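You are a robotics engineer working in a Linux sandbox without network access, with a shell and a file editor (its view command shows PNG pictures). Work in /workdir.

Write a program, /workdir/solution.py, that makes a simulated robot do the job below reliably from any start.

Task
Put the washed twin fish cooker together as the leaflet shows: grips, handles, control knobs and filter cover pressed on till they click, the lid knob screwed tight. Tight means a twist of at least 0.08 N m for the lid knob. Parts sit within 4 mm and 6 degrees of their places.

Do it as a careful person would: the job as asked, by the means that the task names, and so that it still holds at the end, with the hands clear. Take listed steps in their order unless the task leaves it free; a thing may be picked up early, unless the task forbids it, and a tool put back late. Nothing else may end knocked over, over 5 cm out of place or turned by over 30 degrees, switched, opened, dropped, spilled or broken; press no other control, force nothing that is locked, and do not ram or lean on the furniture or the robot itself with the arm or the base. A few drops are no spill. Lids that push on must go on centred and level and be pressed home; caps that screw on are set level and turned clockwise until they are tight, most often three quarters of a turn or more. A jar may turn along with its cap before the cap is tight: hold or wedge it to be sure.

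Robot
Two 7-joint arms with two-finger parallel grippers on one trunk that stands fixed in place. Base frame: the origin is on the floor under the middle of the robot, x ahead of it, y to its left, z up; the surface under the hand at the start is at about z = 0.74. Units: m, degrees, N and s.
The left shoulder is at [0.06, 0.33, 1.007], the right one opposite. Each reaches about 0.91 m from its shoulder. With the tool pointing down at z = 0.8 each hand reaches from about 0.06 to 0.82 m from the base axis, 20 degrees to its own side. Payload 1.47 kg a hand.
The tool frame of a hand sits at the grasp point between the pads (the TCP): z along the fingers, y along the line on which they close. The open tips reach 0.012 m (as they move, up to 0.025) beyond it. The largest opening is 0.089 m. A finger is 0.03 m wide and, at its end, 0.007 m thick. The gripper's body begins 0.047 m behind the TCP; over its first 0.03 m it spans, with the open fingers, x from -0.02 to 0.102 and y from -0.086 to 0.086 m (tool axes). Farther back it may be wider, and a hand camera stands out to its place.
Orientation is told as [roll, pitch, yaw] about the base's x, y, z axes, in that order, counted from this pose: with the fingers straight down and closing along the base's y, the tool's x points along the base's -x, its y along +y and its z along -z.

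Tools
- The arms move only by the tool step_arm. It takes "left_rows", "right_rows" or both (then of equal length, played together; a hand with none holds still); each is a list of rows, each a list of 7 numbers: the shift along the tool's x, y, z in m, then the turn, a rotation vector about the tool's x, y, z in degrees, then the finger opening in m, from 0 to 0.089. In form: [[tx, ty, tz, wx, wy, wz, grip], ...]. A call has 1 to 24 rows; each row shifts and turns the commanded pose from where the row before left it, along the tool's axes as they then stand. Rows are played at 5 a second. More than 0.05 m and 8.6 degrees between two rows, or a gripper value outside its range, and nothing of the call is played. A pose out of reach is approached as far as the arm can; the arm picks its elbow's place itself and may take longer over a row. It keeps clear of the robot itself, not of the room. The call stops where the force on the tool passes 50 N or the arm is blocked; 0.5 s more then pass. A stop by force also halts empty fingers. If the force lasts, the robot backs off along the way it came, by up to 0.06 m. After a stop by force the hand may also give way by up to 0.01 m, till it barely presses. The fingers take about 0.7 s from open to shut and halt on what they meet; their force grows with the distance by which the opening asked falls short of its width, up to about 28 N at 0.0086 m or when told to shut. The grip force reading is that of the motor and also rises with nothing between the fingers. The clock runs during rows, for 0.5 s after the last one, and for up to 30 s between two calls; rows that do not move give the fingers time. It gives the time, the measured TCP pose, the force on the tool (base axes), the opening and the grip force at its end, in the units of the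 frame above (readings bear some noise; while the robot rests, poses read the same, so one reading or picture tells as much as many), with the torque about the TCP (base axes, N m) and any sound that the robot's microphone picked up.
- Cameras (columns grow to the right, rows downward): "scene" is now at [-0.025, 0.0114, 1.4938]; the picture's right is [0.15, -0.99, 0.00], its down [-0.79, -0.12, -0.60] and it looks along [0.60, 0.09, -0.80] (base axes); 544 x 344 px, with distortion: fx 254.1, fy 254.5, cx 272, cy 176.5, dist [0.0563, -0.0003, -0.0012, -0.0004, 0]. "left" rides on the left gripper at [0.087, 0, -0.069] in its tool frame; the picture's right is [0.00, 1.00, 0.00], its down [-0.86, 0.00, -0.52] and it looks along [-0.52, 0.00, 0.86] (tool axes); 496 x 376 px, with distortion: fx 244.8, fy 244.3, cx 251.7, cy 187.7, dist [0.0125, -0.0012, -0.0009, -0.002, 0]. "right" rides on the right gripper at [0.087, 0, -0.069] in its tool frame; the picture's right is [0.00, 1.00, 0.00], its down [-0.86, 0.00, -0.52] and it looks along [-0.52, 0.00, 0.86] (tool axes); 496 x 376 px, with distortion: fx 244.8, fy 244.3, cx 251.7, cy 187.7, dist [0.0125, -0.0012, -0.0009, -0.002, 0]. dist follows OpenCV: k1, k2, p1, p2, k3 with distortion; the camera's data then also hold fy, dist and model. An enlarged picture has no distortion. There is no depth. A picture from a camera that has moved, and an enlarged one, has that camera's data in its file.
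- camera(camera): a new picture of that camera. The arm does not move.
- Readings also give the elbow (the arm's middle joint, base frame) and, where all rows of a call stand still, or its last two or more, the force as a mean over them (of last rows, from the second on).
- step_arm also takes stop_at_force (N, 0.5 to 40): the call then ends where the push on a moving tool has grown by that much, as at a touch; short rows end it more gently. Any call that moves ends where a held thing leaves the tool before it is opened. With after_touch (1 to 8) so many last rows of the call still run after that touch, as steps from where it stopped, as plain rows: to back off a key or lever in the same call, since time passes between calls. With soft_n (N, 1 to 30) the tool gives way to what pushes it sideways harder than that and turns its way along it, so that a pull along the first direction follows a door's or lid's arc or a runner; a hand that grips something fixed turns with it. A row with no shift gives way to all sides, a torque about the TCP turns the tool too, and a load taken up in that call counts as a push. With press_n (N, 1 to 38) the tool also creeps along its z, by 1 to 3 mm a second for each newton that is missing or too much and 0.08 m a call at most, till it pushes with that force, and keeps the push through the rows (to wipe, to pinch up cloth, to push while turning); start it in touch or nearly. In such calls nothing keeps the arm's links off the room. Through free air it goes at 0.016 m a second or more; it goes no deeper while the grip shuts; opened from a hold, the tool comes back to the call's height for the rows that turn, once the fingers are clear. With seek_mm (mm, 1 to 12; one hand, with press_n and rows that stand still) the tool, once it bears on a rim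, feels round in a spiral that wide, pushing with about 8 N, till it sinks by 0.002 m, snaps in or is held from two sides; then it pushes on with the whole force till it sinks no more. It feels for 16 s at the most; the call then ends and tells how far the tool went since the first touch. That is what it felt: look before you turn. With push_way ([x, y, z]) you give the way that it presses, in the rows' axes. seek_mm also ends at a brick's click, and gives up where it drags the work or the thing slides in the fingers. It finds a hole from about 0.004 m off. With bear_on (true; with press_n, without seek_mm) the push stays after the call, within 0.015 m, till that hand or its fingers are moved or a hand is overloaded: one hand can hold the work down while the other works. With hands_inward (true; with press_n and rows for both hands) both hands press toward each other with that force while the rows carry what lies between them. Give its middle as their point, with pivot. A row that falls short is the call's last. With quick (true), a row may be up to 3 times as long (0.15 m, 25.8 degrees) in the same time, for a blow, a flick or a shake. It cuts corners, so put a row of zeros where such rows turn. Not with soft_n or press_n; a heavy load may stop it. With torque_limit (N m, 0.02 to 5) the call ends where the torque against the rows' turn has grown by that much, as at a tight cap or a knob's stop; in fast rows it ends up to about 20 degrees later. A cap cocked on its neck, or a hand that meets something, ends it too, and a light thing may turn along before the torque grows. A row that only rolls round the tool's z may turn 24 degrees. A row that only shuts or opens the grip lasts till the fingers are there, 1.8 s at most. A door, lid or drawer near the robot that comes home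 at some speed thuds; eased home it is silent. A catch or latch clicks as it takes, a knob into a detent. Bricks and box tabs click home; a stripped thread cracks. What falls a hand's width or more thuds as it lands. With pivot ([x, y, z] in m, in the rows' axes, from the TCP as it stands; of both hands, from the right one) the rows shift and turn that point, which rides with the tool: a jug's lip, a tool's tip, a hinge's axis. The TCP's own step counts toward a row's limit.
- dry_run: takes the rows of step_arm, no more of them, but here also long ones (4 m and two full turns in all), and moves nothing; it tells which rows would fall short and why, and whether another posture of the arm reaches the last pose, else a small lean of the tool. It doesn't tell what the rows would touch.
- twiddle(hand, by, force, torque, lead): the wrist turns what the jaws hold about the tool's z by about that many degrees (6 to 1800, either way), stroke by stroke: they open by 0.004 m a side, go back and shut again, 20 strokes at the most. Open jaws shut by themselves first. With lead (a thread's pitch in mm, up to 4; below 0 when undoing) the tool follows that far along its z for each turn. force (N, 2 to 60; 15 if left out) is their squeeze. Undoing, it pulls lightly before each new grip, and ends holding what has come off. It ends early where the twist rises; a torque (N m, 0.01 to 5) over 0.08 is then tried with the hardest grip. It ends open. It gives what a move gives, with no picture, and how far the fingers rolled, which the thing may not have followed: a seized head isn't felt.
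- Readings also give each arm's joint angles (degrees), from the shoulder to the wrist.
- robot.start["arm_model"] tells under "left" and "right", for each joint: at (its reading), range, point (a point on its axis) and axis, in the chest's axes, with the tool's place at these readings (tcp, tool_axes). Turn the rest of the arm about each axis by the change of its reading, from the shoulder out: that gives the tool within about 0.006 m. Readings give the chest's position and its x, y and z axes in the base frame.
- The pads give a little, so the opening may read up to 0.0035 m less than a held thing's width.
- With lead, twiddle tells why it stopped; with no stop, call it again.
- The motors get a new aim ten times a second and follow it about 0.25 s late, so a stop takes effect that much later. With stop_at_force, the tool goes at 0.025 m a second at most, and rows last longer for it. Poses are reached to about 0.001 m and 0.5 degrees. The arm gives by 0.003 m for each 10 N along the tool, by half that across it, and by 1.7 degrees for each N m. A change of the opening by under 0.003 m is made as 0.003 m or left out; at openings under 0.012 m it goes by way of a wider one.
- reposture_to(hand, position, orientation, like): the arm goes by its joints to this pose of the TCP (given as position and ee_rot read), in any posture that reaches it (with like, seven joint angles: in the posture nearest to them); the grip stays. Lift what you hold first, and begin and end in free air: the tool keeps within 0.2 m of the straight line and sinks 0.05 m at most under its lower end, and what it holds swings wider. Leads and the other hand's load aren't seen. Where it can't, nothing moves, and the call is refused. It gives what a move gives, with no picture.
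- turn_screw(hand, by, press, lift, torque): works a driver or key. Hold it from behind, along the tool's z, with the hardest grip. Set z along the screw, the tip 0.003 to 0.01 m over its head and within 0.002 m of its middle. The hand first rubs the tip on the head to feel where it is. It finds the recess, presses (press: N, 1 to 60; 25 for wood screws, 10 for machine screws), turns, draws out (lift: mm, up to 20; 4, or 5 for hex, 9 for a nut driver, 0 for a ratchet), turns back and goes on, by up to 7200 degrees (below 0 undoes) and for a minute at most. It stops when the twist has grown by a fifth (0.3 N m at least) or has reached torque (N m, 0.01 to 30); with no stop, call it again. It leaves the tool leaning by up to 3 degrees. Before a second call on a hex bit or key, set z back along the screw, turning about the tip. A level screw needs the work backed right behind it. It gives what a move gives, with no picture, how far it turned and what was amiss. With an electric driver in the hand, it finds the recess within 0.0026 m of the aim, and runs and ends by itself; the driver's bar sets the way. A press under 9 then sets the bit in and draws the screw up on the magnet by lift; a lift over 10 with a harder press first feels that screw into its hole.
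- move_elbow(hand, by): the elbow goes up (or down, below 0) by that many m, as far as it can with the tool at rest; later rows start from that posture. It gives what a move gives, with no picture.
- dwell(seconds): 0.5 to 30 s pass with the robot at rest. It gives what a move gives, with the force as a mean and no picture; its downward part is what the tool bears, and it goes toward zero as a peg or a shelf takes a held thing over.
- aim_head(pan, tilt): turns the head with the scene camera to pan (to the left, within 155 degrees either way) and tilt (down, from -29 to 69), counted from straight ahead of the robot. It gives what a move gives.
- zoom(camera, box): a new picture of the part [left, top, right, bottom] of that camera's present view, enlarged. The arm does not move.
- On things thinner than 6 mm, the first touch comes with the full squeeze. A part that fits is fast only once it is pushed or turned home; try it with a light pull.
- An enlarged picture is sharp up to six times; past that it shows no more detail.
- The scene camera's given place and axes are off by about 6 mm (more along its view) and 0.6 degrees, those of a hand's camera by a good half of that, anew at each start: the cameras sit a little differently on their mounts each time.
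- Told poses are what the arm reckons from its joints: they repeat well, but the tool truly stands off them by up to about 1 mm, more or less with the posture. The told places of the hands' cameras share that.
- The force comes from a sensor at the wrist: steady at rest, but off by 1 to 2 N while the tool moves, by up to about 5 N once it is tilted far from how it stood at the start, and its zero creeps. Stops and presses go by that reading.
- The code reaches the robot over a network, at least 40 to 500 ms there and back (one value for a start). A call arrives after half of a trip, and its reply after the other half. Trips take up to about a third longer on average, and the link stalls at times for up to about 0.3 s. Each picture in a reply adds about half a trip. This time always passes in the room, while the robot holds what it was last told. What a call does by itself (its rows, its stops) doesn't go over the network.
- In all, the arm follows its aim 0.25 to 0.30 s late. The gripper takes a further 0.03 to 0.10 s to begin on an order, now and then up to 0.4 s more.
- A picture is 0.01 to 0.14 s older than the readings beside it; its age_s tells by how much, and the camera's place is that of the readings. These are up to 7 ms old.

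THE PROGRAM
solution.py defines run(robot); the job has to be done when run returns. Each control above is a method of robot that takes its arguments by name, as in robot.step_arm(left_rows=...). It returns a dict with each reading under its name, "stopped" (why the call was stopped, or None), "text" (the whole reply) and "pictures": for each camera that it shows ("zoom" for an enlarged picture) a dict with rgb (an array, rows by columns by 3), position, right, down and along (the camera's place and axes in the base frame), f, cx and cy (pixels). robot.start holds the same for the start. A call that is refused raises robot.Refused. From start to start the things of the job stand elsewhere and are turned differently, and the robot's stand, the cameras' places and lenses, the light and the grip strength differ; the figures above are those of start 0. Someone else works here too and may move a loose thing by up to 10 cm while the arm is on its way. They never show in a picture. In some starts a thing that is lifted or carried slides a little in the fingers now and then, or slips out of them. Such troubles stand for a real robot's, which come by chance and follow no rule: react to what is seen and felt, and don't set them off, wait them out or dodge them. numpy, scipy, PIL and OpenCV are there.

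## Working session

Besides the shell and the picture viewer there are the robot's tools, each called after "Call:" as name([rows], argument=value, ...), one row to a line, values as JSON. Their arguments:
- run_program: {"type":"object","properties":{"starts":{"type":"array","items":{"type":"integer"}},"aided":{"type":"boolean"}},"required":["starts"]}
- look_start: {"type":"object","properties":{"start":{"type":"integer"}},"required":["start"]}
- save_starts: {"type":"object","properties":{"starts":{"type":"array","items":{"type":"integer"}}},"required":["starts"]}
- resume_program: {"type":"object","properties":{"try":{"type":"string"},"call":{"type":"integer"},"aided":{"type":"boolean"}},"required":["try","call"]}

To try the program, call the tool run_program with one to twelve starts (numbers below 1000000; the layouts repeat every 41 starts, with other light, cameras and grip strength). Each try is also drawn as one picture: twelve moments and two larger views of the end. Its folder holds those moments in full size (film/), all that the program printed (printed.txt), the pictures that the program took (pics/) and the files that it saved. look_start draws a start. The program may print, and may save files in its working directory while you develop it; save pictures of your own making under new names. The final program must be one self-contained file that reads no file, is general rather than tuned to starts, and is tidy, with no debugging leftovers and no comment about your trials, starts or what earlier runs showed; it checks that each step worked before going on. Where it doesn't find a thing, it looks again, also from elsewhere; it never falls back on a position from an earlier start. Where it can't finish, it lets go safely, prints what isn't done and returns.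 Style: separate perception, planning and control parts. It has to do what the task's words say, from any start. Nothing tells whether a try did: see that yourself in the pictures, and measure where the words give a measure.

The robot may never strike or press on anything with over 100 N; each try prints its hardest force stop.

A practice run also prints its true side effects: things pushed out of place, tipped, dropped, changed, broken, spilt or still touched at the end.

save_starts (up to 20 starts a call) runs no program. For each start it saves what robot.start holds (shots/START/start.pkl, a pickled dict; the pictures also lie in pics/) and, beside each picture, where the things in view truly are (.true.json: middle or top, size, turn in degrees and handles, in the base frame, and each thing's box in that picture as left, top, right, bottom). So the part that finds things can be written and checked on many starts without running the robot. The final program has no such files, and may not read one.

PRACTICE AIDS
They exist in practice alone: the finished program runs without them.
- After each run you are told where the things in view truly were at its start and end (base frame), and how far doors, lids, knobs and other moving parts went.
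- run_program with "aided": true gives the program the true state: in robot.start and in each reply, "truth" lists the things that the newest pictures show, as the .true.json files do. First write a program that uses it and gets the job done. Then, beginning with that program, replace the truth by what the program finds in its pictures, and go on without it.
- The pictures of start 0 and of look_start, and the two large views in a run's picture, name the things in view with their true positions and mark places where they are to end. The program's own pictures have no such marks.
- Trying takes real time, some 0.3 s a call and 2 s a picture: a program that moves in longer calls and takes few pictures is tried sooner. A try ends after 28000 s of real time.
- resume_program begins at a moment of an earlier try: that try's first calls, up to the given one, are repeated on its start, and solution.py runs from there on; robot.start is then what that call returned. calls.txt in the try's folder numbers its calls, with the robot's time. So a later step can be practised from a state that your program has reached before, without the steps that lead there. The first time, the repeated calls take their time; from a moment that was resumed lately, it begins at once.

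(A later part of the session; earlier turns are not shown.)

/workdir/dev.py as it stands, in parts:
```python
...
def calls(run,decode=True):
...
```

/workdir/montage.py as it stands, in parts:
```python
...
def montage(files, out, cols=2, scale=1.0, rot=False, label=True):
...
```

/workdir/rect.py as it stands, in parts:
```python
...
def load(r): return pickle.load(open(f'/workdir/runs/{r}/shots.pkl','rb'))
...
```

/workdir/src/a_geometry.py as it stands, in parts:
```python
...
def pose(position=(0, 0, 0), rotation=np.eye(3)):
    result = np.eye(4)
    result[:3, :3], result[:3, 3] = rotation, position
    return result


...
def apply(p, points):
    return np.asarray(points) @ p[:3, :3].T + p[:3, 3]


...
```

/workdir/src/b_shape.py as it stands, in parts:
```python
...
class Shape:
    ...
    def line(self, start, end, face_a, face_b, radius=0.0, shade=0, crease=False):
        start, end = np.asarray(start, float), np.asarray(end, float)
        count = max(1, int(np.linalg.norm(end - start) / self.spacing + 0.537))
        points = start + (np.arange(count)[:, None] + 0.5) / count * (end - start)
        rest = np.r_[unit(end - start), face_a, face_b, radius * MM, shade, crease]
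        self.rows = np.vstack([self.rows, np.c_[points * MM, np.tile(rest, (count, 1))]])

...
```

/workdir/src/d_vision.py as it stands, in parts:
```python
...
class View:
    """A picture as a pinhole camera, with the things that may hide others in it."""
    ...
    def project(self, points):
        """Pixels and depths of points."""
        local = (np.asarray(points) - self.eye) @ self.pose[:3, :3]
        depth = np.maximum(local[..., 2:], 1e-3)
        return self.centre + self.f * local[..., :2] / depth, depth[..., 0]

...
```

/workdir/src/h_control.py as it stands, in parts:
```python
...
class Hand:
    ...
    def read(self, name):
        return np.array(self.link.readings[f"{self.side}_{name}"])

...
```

```bash
cd /workdir && cat devshapes.py dimfit.py montage.py && python -c "
import dev, montage
C=dev.calls('021_start12')
ims=[p['rgb'] for n,k,r in C[1:] for p in (r.get('pictures') or {}).values()]
print([(i,n,k.get('camera'),[p['rgb'].shape for p in (r.get('pictures') or {}).values()]) for i,(n,k,r) in enumerate(C) if r.get('pictures')])
"
```

```text
import sys; sys.path.insert(0,'/workdir')
for _f in ('a_geometry','b_shape','d_vision'): exec(open(f'/workdir/src/{_f}.py').read())
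class D(dict):
    __getattr__=dict.__getitem__
def housing(p):
    s=Shape(3)
    outer,inner=centred(p.W,p.D,12),centred(p.wi,p.di,8)
    s.prism(outer,8,p.H,1.5,foot=False); s.walls(outer,inner,8,p.H)
    s.block(-p.bw/2,p.bw/2,-p.bd/2,p.bd/2,p.bz,p.bh,2,shade=1)
    s.block(-p.kw/2,p.kw/2,99,p.ky,p.kz0,p.kz,2,shade=1)
    for k in(-1,1):
        s.post(k*p.hx,p.hy,p.hd,p.kz,p.hz-5,foot=False); s.paint(circle(1.8,k*p.hx,p.hy,6),p.hz,0)
        s.block(*sorted((k*119,k*p.tx)),p.tc-p.ty,p.tc+p.ty,p.tz-p.tt,p.tz,0.7)
        for j in(-1,1):
            s.post(k*p.px,p.pc+j*p.py,p.pd,p.tz,p.pz-1,0,foot=False)
            s.paint(circle(p.pd2/2,k*p.px,p.pc+j*p.py,12),p.pz,0)
    o=rectangle(p.cx0,p.cx1,p.cy0,p.cy1,4)
    s.prism(o,p.cz0,p.cz,1.2,shade=1); s.solid(p.cx0,p.cx1,p.cy0,p.cy1,p.cz0,p.cz-1)
    return s
def pot(p):
    s=Shape(4)
    s.prism(centred(p.W,p.D),p.H-2,p.H); s.prism(centred(p.wi,p.di,5)[::-1],0,p.H,0.5,foot=False,crease=True)
    s.walls(centred(p.W,p.D),centred(p.wi,p.di),p.H-2,p.H); s.walls(centred(p.wo,p.do),centred(p.wi,p.di),0,p.H)
    s.prism(centred(p.wo,p.do,7),0,p.H-2,1.5,shade=1); s.solid(-p.wi/2,p.wi/2,-p.di/2,p.di/2,0,3)
    return s
def heater(p):
    s=Shape(3)
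    s.block(-p.W/2,p.W/2,p.y0,p.y1,p.z0,p.H,1.5,shade=1)
    for k in(-1,1):
        s.post(k*p.sx,p.sy,p.sd,p.H,p.sz,0.8,foot=False,crease=True)
        for a in range(-30,211,30):
            s.paint(rectangle(p.r0,p.r1,-p.tw/2,p.tw/2)@turn(UP,a)[:2,:2].T+(k*p.sx,p.sy),p.H,-1)
        s.tube([(k*p.ux,p.y0+8,p.uz),(k*p.ux,p.uy,p.uz),(k*p.ux,p.uy,p.ez),(k*p.ux,p.ey1,p.ez),(k*p.ex,p.ey1,p.ez),(k*p.ex,p.ey0,p.ez),(k*p.ix,p.ey0,p.ez),(k*p.ix,p.iy,p.ez),(0,p.iy,p.ez)],p.td,10,1)
    s.paint(circle(p.lr,0,p.sy,12),p.lz,-1)
    return s
def lid(p):
    s=Shape(3)
    W,Dp=p.W/2,p.D/2
    o=np.array([(W,Dp),(p.nx,Dp),(p.nx,p.ny),(-p.nx,p.ny),(-p.nx,Dp),(-W,Dp),(-W,-Dp),(-p.f1,-Dp),(-p.f1,p.fy),(-p.f0,p.fy),(-p.f0,-Dp),(p.f0,-Dp),(p.f0,p.fy),(p.f1,p.fy),(p.f1,-Dp),(W,-Dp)])
    s.prism(o,p.z0,p.z1,0.5); s.solid(-W,W,p.fy,p.ny,p.z0,p.z1)
    for k in(-1,1):
        o=np.array([(p.ox,p.oy),(p.g,p.oy),(p.g,p.iy),(p.ix,p.iy),(p.ix,-p.iy),(p.g,-p.iy),(p.g,-p.oy),(p.ox,-p.oy)])*k+(0,p.cy)
        s.prism(o,p.z1,p.fz,0.3,shade=1)
        s.solid(*sorted((k*p.ix,k*p.ox)),p.cy-p.oy,p.cy+p.oy,p.z1,p.fz)
        for j in(-1,1): s.solid(*sorted((k*p.g,k*p.ox)),*sorted((p.cy+j*p.iy,p.cy+j*p.oy)),p.z1,p.fz)
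    for i in range(6): s.paint(centred(p.sw,p.sl,0,(i-2.5)*p.sp,p.cy),p.z1,1)
    s.post(0,p.ty,p.td,p.z1,p.tz,0.8,foot=False,crease=True)
    return s
def guard(p):
    s=Shape(4)
    s.prism(centred(p.W,p.D),0,p.H,0.5)
    for i in range(16): s.prism(centred(p.sw,p.sl,0,(i-7.5)*p.sp,0)[::-1],0,p.bz,0,foot=False)
    s.block(-p.ft/2,p.ft/2,-p.fl/2,p.fl/2,p.H,p.fz,0.5,foot=False)
    return s
def basket(p):
    s=Shape(3)
    s.prism(centred(p.W,p.D,4),p.H-3,p.H,0.5); s.prism(centred(p.W-2*p.t,p.D-2*p.t,1)[::-1],p.H-3,p.H,0.5)
    s.block(-p.tw/2,p.tw/2,p.y0,p.y1,p.tz-p.tt,p.tz,0.3)
    s.block(-p.tw/2,p.tw/2,p.y1-3,p.y1,p.H,p.tz-p.tt,0.3,foot=False)
    s.block(-p.pw/2,p.pw/2,p.py-p.pl/2,p.py+p.pl/2,p.tz,p.pz,1,foot=False,crease=True)
    return s
def cup(p):
    s=Shape(2)
    s.prism(centred(p.W,p.D,4),0,p.H,1.2); s.prism(centred(p.W-2*p.t,p.D-2*p.t,1.5)[::-1],0,p.H,1,foot=False); s.solid(-p.W/2+1,p.W/2-1,-p.D/2+1,p.D/2-1,0,p.H-3)
    return s
def grip(p):
    s=Shape(2)
    s.block(-p.W/2,p.W/2,-p.D/2,p.D/2,0,p.h,0.3,shade=1); s.block(-p.W2/2,p.W2/2,-p.D2/2,p.D2/2,p.h,p.H,3,shade=1,foot=False)
    return s
def knob(p):
    s=Shape(2)
    s.post(0,0,p.d,0,p.H,1.5); s.paint(rectangle(-p.w/2,p.w/2,-p.r1,-p.r0),p.H,1)
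    return s
def handle(p):
    s=Shape(2)
    s.block(-p.W/2,p.W/2,p.y1,p.y2,0,p.H,1.2,shade=1); s.block(-p.w/2,p.w/2,p.y0,p.y1,p.z0,p.z1,3)
    return s
def filt(p):
    s=Shape(2); s.block(-p.W/2,p.W/2,-p.D/2,p.D/2,0,p.H,0.8); return s
def cover(p):
    s=Shape(2); s.block(-p.W/2,p.W/2,-p.D/2,p.D/2,0,p.H,1,shade=1)
    for i in range(7): s.paint(centred(p.sw,p.sl,0,(i-3)*p.sp,0),p.H,-1)
    return s
def lidknob(p):
    s=Shape(2); s.post(0,0,p.d,p.h,p.H,2,shade=1); s.post(0,0,p.ds,0,p.h,0.5,shade=1); return s
def T(x,y,z,yaw,dx=0,dy=0): return flat(x,y,z,yaw)@pose((dx*MM,dy*MM,0))
# name: builder, params, fixed, pose in start 0
M={
'housing':(housing,D(W=238,D=198,wi=230,di=190,H=125,bw=244,bd=204,bz=0,bh=10,kw=120,ky=156,kz0=5,kz=95,hx=40,hy=132,hd=7,hz=115,tx=150,ty=40,tc=-20,pc=-20,tz=91,tt=5,px=140,py=25,pd=8,pd2=6,pz=103,cx0=120,cx1=162.5,cy0=44,cy1=96,cz0=61,cz=80),T(.631,.26,.74,-82,-6.5,-27)),
'pot':(pot,D(W=246,D=206,H=100,wi=218,di=178,wo=224,do=184),T(.592,.857,.748,-174)),
'heater':(heater,D(W=128,y0=64,y1=111,z0=82,H=128,sx=38,sy=87.5,sd=6,sz=138,r0=17,r1=22,tw=2,ux=20,uz=108,uy=32,ez=12,ey1=3,ex=83.5,ey0=-108,ix=29,iy=-36,td=7,lr=4,lz=129),T(.524,.561,.748,-92)),
'lid':(lid,D(W=246,D=206,nx=33,ny=67,f0=36,f1=70,fy=-69,z0=6,z1=9,ox=33,oy=25,ix=30,iy=22,g=12,cy=23,fz=29,sw=3.5,sl=32,sp=8.3,ty=-42,td=6,tz=21),T(.536,-.055,.748,0)),
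'guard':(guard,D(W=200,D=140,H=4,sw=5,sl=128,sp=11.8,bz=3,ft=3,fl=60,fz=60),T(.53,-.365,.748,173)),
'basket':(basket,D(W=91,D=131,H=58,t=3,tw=24,y0=-101,y1=-63,tz=84,tt=3,pw=8,pl=15,py=-87,pz=94),T(.358,.142,.74,98,0,18)),
'cup':(cup,D(W=33,D=43,H=40,t=2.5),T(.344,.645,.748,-45)),
'grip':(grip,D(W=24,D=84,h=12,W2=24,D2=84,H=24),T(.332,.593,.748,-92)),
'knob':(knob,D(d=30,H=17,w=2,r0=4,r1=14),T(.327,.796,.748,178)),
'handle':(handle,D(W=24,y1=32,y2=60,H=18,w=22,y0=-60,z0=0.5,z1=17),T(.713,-.013,.748,0)),
'filt':(filt,D(W=57,D=41,H=9),T(.74,-.13,.748,0)),
'cover':(cover,D(W=74,D=58,H=12,sw=4,sl=38,sp=9),T(.74,-.278,.748,0)),
'lidknob':(lidknob,D(d=34,h=14,H=28,ds=18),T(.689,-.346,.748,171)),
}
def make_view(c):
    return View(c,pose(c['P'],c['R']))
def overlay(view,items,scale=1,gamma=0.7,reach=None):
    im=((view.rgb[...,::-1]/255.)**gamma*255).astype('u1')
    if scale!=1: im=cv2.resize(im,None,fx=scale,fy=scale,interpolation=cv2.INTER_CUBIC)
    for shape,place in items:
        e=visible_edges(shape,place,view)
        if not len(e.pixels): continue
        ok=np.ones(len(e.pixels),bool)
        if reach:
            o,s=find_edges(view,e,reach); ok=s>1.5
        for p,k in zip(e.pixels,ok):
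            q=(p+0.5)*scale-0.5; cv2.circle(im,(int(q[0]*8),int(q[1]*8)),6,(0,255,0) if k else (0,0,255),-1,cv2.LINE_AA,3)
    return im
from devshapes import *
import pickle, scipy.sparse as sp
from devlib import R_of
def finger_boxes(w):
    return np.array([[[-0.017,min(k*(w/2-0.001),k*(w/2+0.016)),-0.08],[0.017,max(k*(w/2-0.001),k*(w/2+0.016)),0.014]] for k in(-1,1)]+[[[-0.03,-0.09,-0.2],[0.03,0.09,-0.035]]])
def dimfit(S,M,iters=(3,3,2,2,1.5,1,1,0.7,0.7),fixed={},he=None,free_tilt=()):
    names=list(M); P={n:D(M[n][1]) for n in names}; TT={n:M[n][2].copy() for n in names}
    col={}; N=0
    for n in names: col[n]=N; N+=6+len(P[n])
    cams=sorted(set(c['cam']+c.get('run','') for c in S)); ccol={h:N+6*i for i,h in enumerate(cams)}; N+=6*len(cams)
    grp=[];g=-1
    for c in S:
        if c['box'] is None: g+=1
        grp.append(g)
    g0=N; N+=6*(g+1); x=np.zeros(N)
    if he is not None:
        for h in cams: x[ccol[h]:ccol[h]+6]=he[h]
    V=[View(c,None) for c in S]
    def given(c):
        R=np.array([c['right'],c['down'],c['along']]).T; u,_,v=np.linalg.svd(R); return pose(c['position'],u@v)
    G=[given(c) for c in S]
    prior=np.zeros(N)
    for n in names:
        prior[col[n]:col[n]+6]=[1/2e-3,1/2e-3,1/3e-4,1/1e-3,1/1e-3,1/0.02]
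        if n in free_tilt: prior[col[n]+2:col[n]+5]=[1/3e-3,1/0.02,1/0.02]
        prior[col[n]+6:col[n]+6+len(P[n])]=[1e3 if k in fixed.get(n,()) else 1/3. for k in P[n]]
    for h in cams: prior[ccol[h]:ccol[h]+6]=[1/3e-3]*3+[1/0.005]*3
    prior[g0:]=np.tile([1/5e-4]*3+[1/1.5e-3]*3,g+1)
    for reach in iters:
        H=np.diag(prior**2); b=-prior**2*x; stats={}
        shapes={};dsh={}
        for n in names:
            P[n]=D({k:M[n][1][k]+x[col[n]+6+i] for i,k in enumerate(M[n][1])})
            TT[n]=nudged(M[n][2],x[col[n]:col[n]+6]); shapes[n]=M[n][0](P[n]); dsh[n]=[]
            for k in P[n]:
                q=D(P[n]); q[k]+=1e-5; r=M[n][0](q).rows
                dsh[n].append((r[:,:3]-shapes[n].rows[:,:3])/1e-5 if r.shape==shapes[n].rows.shape else np.zeros_like(shapes[n].rows[:,:3]))
                dsh[n][-1]=(dsh[n][-1],(r[:,12]-shapes[n].rows[:,12])/1e-5 if r.shape==shapes[n].rows.shape else np.zeros(len(shapes[n].rows)))
        for i,(c,v) in enumerate(zip(S,V)):
            cc=ccol[c['cam']+c.get('run','')]; gc=g0+6*grp[i]; h=c['cam']
            v.pose=nudged(G[i]@nudged(np.eye(4),x[cc:cc+6]),x[gc:gc+6])
            fb=(finger_boxes(c['st'][h+'_gripper_width']),pose(c['st'][h+'_position'],R_of(c['st'][h+'_ee_rot'])))
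            for n in names:
                if np.linalg.norm(TT[n][:3,3]-v.eye)>0.5 or n not in c.get('only',names): continue
                v.blockers=[fb]+[(shapes[m].boxes,TT[m]) for m in names if m!=n and np.linalg.norm(TT[m][:3,3]-TT[n][:3,3])<0.35 and m in c.get('only',names)]
                e=visible_edges(shapes[n],TT[n],v)
                if len(e.rows)<5: continue
                o,s=find_edges(v,e,reach*MM); gr=pixel_gradient(v,e)
                sc=np.clip(reach*MM*v.f/e.depths,1.6,40)
                w=np.clip((s-1)/4,0,1)*(1-np.minimum((o/sc)**2,1))**2
                sig=np.hypot(0.5,0.3e-3*v.f/e.depths)*3
                w=w/sig**2*np.where(v.f/e.depths<900,0.3,1)
                gl=gr@TT[n][:3,:3]; pixmm=v.f/e.depths
                Jd=np.array([(gl*d[e.rows]).sum(1)+dr[e.rows]*pixmm for d,dr in dsh[n]]).T
                Jo=np.c_[gr,np.cross(e.points-TT[n][:3,3],gr)]
                Jv=-np.c_[gr,np.cross(e.points-v.eye,gr)]
                Jc=np.c_[Jv[:,:3]@G[i][:3,:3],Jv[:,3:]@G[i][:3,:3]]
                J=np.c_[Jo,Jd,Jc,Jv]; idx=np.r_[col[n]+np.arange(6+len(P[n])),cc+np.arange(6),gc+np.arange(6)]
                H[np.ix_(idx,idx)]+=J.T@(J*w[:,None]); b[idx]+=J.T@(w*o)
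                stats.setdefault(n,[]).append((o/pixmm)[s>2]*1e3)
        x+=np.linalg.solve(H,b)
    sd=np.sqrt(np.diag(np.linalg.inv(H)))
    for n in names:
        d=x[col[n]:col[n]+6]
        print(n,'pose',(d[:3]*1e3).round(1),np.degrees(d[3:]).round(2),'mad %.2f'%np.median(abs(np.concatenate(stats.get(n,[[0]])))))
        print('    ',','.join(f"{k}={M[n][1][k]+x[col[n]+6+i]:.1f}"+('?' if sd[col[n]+6+i]>0.8 else '') for i,k in enumerate(M[n][1])))
    for h in cams: print(h,(x[ccol[h]:ccol[h]+3]*1e3).round(2),np.degrees(x[ccol[h]+3:ccol[h]+6]).round(3))
    y=x[g0:].reshape(-1,6); print('view sd',(y[:,:3].std(0)*1e3).round(2),np.degrees(y[:,3:].std(0)).round(3))
    for v in V: v.blockers=[]
    return V,shapes,TT,P
if __name__=='__main__':
    S=pickle.load(open('runs/007_start0/shots.pkl','rb'))
    he={'left':np.r_[-1.3e-3,-2.5e-3,3e-3,0,0.001,0.001],'right':np.r_[0.8e-3,-2e-3,2.5e-3,np.radians([0.15,0.15,0.35])]}
    V,shapes,TT,P=dimfit(S,M,he=he)
    pickle.dump(([v.pose for v in V],TT,{n:dict(p) for n,p in P.items()}),open('tmp/fit7.pkl','wb'))
    from montage import montage
    items=[(shapes[n],TT[n]) for n in M]
    montage([overlay(V[i],items,0.85) for i in (7,9,17,18,31,26,56,57,35,63,72,49,76,83,43,50)],'tmp/m.png',4)
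import sys, cv2, numpy as np
def montage(files, out, cols=2, scale=1.0, rot=False, label=True):
    ims=[]
    for f in files:
        im=cv2.imread(f) if isinstance(f,str) else f
        if rot: im=im[::-1,::-1].copy()
        if scale!=1: im=cv2.resize(im,None,fx=scale,fy=scale,interpolation=cv2.INTER_CUBIC if scale>1 else cv2.INTER_AREA)
        if label and isinstance(f,str): cv2.putText(im,f.split('/')[-1][:-4],(3,12),0,0.4,(0,255,255),1)
        ims.append(im)
    h=max(i.shape[0] for i in ims); w=max(i.shape[1] for i in ims)
    rows=(len(ims)+cols-1)//cols
    M=np.zeros((rows*h,cols*w,3),np.uint8)
    for k,i in enumerate(ims):
        M[(k//cols)*h:(k//cols)*h+i.shape[0],(k%cols)*w:(k%cols)*w+i.shape[1]]=i
    cv2.imwrite(out,M)
if __name__=='__main__':
    import argparse
    p=argparse.ArgumentParser(); p.add_argument('files',nargs='+'); p.add_argument('-o',default='/workdir/tmp/m.png'); p.add_argument('-c',type=int,default=2); p.add_argument('-s',type=float,default=1); p.add_argument('-r',action='store_true')
    a=p.parse_args(); montage(a.files,a.o,a.c,a.s,a.r)
[(0, 'start', None, [(344, 544, 3), (376, 496, 3), (376, 496, 3)]), (7, 'zoom', 'scene', [(346, 544, 3)]), (9, 'zoom', 'scene', [(346, 544, 3)]), (11, 'zoom', 'scene', [(346, 544, 3)]), (13, 'zoom', 'scene', [(346, 544, 3)]), (17, 'camera', 'left', [(376, 496, 3)]), (19, 'camera', 'left', [(376, 496, 3)]), (20, 'zoom', 'scene', [(346, 544, 3)]), (25, 'camera', 'scene', [(344, 544, 3)])]
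```

```bash
cd /workdir && python -c "
import dev, montage
C=dev.calls('021_start12')
ims=[p['rgb'][...,::-1] for n,k,r in C[1:] for p in (r.get('pictures') or {}).values()]
montage.montage(ims,'tmp/m.png',3,1.0)
"
```

```text
(no output)
```

View /workdir/tmp/m.png

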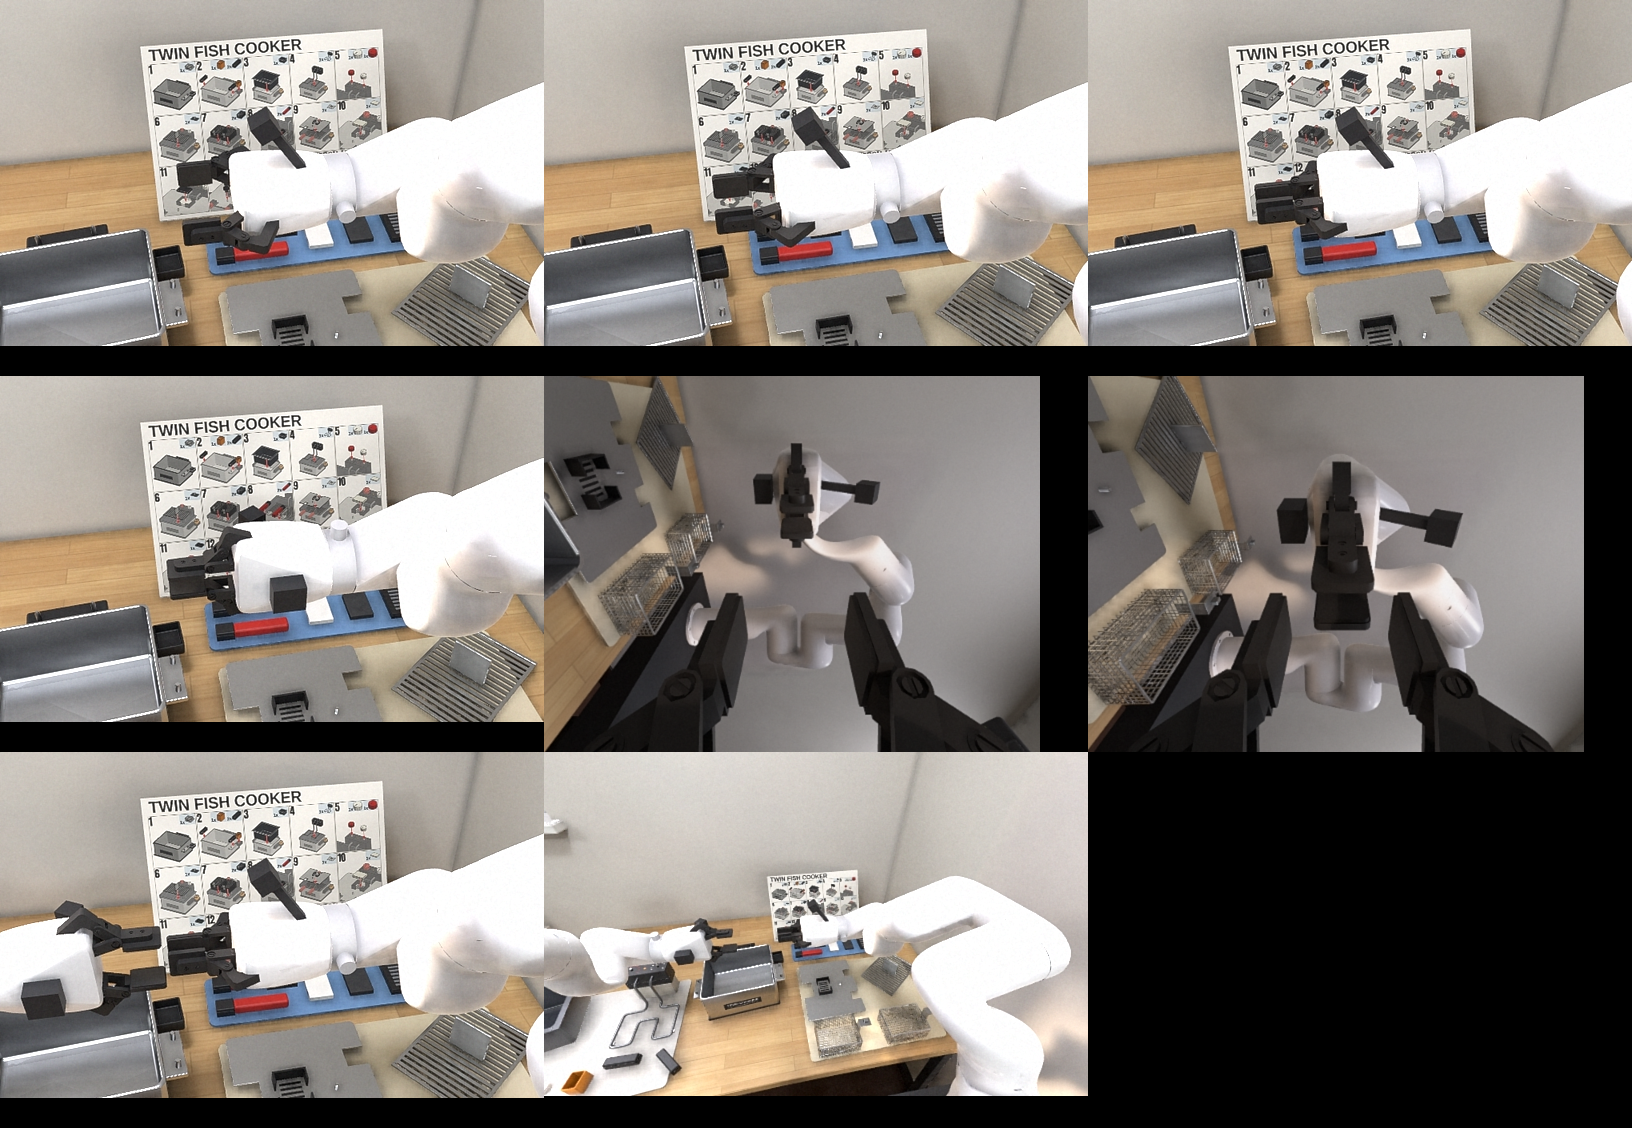

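```bash
cd /workdir && cat > tmp/grip_overlay.py <<'E'
import sys; sys.path.insert(0,'/workdir')
import dev, montage
for f in ('a_geometry','b_shape','d_vision'): exec(open(f'/workdir/src/{f}.py').read())
C=dev.calls('021_start12')
DOWN=pose(rotation=np.diag([-1.,1,-1]))
def boxes(w):
    tip=np.interp(w,[0,15,30,45,60,75,89],[24.4,25.3,25.2,23.7,21.5,17.4,12.6]); h=w/2
    kn=np.interp(w,[0,89],[66,86])
    B=[]
    for k in(-1,1):
        B+=[(-15,15,*sorted((k*h,k*(h+8))),tip-38,tip),(-15,15,*sorted((k*h,k*(h+20))),tip-60,tip-25),(-13,13,*sorted((k*20,k*kn)),-95,-47)]
    B+=[(-24,24,-52,52,-160,-70),(-55,-20,-18,18,-135,-100),(70,104,-15,15,-95,-55),(-45,45,-45,45,-260,-160)]
    return np.array(B,float)
ims=[]
st=None
for i,(n,k,r) in enumerate(C):
    if 'right_position' in r: st=r
    if i and r.get('pictures') and i!=25:
        p=list(r['pictures'].values())[0]
        T=pose(st['right_position'],Rotation.from_euler('xyz',st['right_ee_rot'],degrees=True).as_matrix())@DOWN
        v=View(p,pose(p['position'],np.array([p['right'],p['down'],p['along']]).T))
        S=3
        im=cv2.resize(((v.rgb[...,::-1]/255.)**0.6*255).astype('u1'),None,fx=S,fy=S,interpolation=cv2.INTER_CUBIC)
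        for b in boxes(st['right_gripper_width']*1e3):
            c=np.array(list(itertools.product(b[:2],b[2:4],b[4:])))*MM
            q=((v.project(apply(T,c))[0]+0.5)*S).astype(int)
            for a in range(8):
                for d in(1,2,4):
                    if not a&d: cv2.line(im,tuple(q[a]),tuple(q[a|d]),(0,200,0),1,cv2.LINE_AA)
        c=((v.project(apply(T,[0,0,-0.08]))[0])*S).astype(int)
        im=cv2.getRectSubPix(im,(700,540),(float(c[0]),float(c[1])))
        ims.append(im)
montage.montage([ims[i] for i in (0,2,3,5)],'tmp/m.png',2,1.0)
E
python tmp/grip_overlay.py
```

```text
(no output)
```

View /workdir/tmp/m.png

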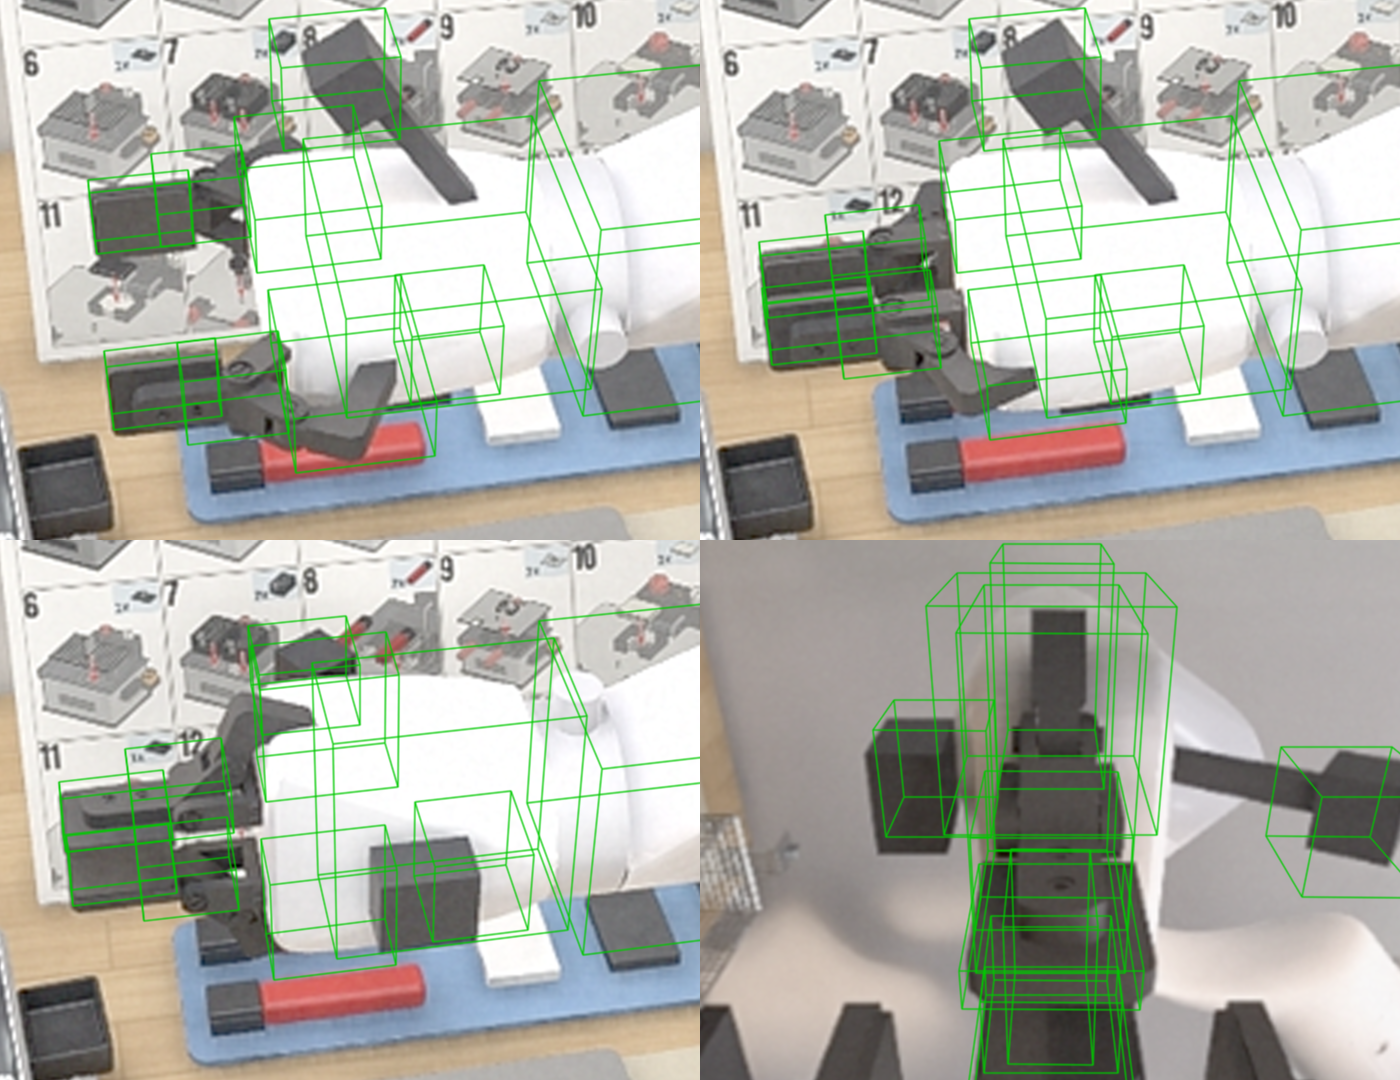

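```bash
cd /workdir
python -c "
import pickle,json
a,b,P=pickle.load(open('tmp/fit7.pkl','rb'))
for n,p in P.items(): print(n,' '.join(f'{k}={v:.1f}' for k,v in p.items()))
j=json.load(open('shots/7/pics/000_scene.true.json'))
print(type(j), j.keys() if isinstance(j,dict) else len(j))
for t in (j['things'] if isinstance(j,dict) else j): print(t)
"; ls shots/7/pics
```

```text
housing W=236.5 D=198.4 wi=230.0 di=190.0 H=125.0 bw=241.6 bd=202.7 bz=-1.1 bh=16.5 kw=118.8 ky=154.9 kz0=2.5 kz=94.0 hx=40.0 hy=131.4 hd=8.2 hz=115.2 tx=149.8 ty=39.1 tc=-20.3 pc=-20.8 tz=89.3 tt=1.5 px=140.1 py=25.0 pd=7.1 pd2=6.1 pz=102.9 cx0=119.5 cx1=162.2 cy0=43.9 cy1=95.5 cz0=62.1 cz=80.1
pot W=245.4 D=205.5 H=99.8 wi=216.8 di=176.8 wo=226.2 do=183.3
heater W=129.1 y0=64.6 y1=112.0 z0=82.4 H=128.2 sx=38.0 sy=88.3 sd=6.1 sz=138.1 r0=16.9 r1=22.2 tw=2.5 ux=20.9 uz=108.3 uy=32.4 ez=10.1 ey1=2.7 ex=82.0 ey0=-110.3 ix=28.0 iy=-37.2 td=7.4 lr=4.0 lz=129.6
lid W=245.3 D=205.3 nx=33.5 ny=65.7 f0=35.7 f1=70.3 fy=-69.7 z0=6.6 z1=10.5 ox=32.9 oy=24.9 ix=30.0 iy=22.0 g=12.3 cy=22.1 fz=28.8 sw=3.9 sl=31.8 sp=8.4 ty=-41.7 td=5.8 tz=21.7
guard W=200.3 D=139.3 H=2.6 sw=6.5 sl=132.0 sp=11.8 bz=4.3 ft=3.4 fl=59.0 fz=58.8
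basket W=90.3 D=130.1 H=59.0 t=2.0 tw=22.8 y0=-101.6 y1=-63.6 tz=83.4 tt=3.5 pw=7.7 pl=13.9 py=-87.9 pz=93.8
cup W=32.7 D=42.5 H=39.9 t=2.9
grip W=23.0 D=83.4 h=14.3 W2=23.0 D2=83.2 H=23.3
knob d=29.4 H=16.7 w=2.2 r0=2.6 r1=12.6
handle W=23.4 y1=30.8 y2=60.4 H=17.6 w=21.5 y0=-58.6 z0=1.2 z1=16.3
filt W=56.7 D=40.6 H=8.7
cover W=73.6 D=57.5 H=12.1 sw=4.3 sl=38.3 sp=8.7
lidknob d=33.4 h=15.2 H=28.3 ds=17.5
<class 'dict'> dict_keys(['time_s', 'things'])
{'name': 'fish cooker housing', 'centre': [0.538, 0.257, 0.802], 'size': [0.313, 0.258, 0.125], 'yaw': -90.0, 'tilt': 0, 'foot_top_z': [0.74, 0.865], 'box': [212, 109, 302, 180]}
{'name': 'enamel oil pot', 'centre': [0.544, 0.831, 0.798], 'size': [0.246, 0.206, 0.1], 'yaw': -1.0, 'tilt': 0, 'foot_top_z': [0.748, 0.848], 'box': [83, 76, 169, 139]}
{'name': 'heater unit', 'centre': [0.492, 0.563, 0.817], 'size': [0.174, 0.222, 0.138], 'yaw': -91.0, 'tilt': 0, 'foot_top_z': [0.748, 0.886], 'box': [155, 95, 211, 163]}
{'name': 'element guard', 'centre': [0.504, -0.295, 0.778], 'size': [0.2, 0.14, 0.06], 'yaw': -78.0, 'tilt': 0, 'foot_top_z': [0.748, 0.808], 'box': [367, 171, 433, 209]}
{'name': 'small fry basket', 'centre': [0.289, -0.048, 0.795], 'size': [0.091, 0.167, 0.094], 'yaw': 0.0, 'tilt': 0, 'foot_top_z': [0.748, 0.842], 'box': [293, 197, 353, 239]}
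{'name': 'small fry basket', 'centre': [0.276, -0.266, 0.795], 'size': [0.091, 0.167, 0.094], 'yaw': -14.0, 'tilt': 0, 'foot_top_z': [0.748, 0.842], 'box': [357, 215, 433, 268]}
{'name': 'drip cup', 'centre': [0.238, 0.74, 0.766], 'size': [0.033, 0.043, 0.04], 'yaw': 109.0, 'tilt': 16, 'foot_top_z': [0.74, 0.793], 'box': [103, 167, 117, 176]}
{'name': 'fish cooker lid', 'centre': [0.486, -0.055, 0.763], 'size': [0.246, 0.206, 0.03], 'yaw': 0.0, 'tilt': 0, 'foot_top_z': [0.748, 0.777], 'box': [298, 146, 363, 211]}
{'name': 'grease filter', 'centre': [0.729, -0.13, 0.752], 'size': [0.057, 0.041, 0.009], 'yaw': 97.0, 'tilt': 0, 'foot_top_z': [0.748, 0.757], 'box': [351, 131, 366, 140]}
{'name': 'charcoal filter', 'centre': [0.69, -0.2, 0.752], 'size': [0.057, 0.041, 0.009], 'yaw': 0.0, 'tilt': 0, 'foot_top_z': [0.748, 0.757], 'box': [369, 139, 381, 152]}
{'name': 'red heat knob', 'centre': [0.307, 0.821, 0.756], 'size': [0.03, 0.03, 0.017], 'yaw': 95.0, 'tilt': 0, 'foot_top_z': [0.748, 0.765], 'box': [98, 153, 110, 161]}
{'name': 'basket handle', 'centre': [0.663, -0.013, 0.757], 'size': [0.024, 0.12, 0.018], 'yaw': 0.0, 'tilt': 0, 'foot_top_z': [0.748, 0.766], 'box': [314, 133, 344, 145]}
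{'name': 'side grip', 'centre': [0.272, 0.458, 0.759], 'size': [0.024, 0.084, 0.024], 'yaw': 121.0, 'tilt': 12, 'foot_top_z': [0.74, 0.777], 'box': [180, 176, 189, 200]}
{'name': 'basket handle', 'centre': [0.71, 0.107, 0.754], 'size': [0.024, 0.12, 0.018], 'yaw': -173.0, 'tilt': 4, 'foot_top_z': [0.74, 0.767], 'box': [291, 123, 317, 131]}
{'name': 'side grip', 'centre': [0.355, 0.394, 0.752], 'size': [0.024, 0.084, 0.024], 'yaw': -19.0, 'tilt': 0, 'foot_top_z': [0.74, 0.764], 'box': [200, 166, 221, 184]}
{'name': 'filter cover', 'centre': [0.711, -0.316, 0.754], 'size': [0.074, 0.058, 0.012], 'yaw': 151.0, 'tilt': 0, 'foot_top_z': [0.748, 0.76], 'box': [393, 144, 414, 157]}
000_left.json
000_left.png
000_left.true.json
000_right.json
000_right.png
000_right.true.json
000_scene.json
000_scene.png
000_scene.true.json
```

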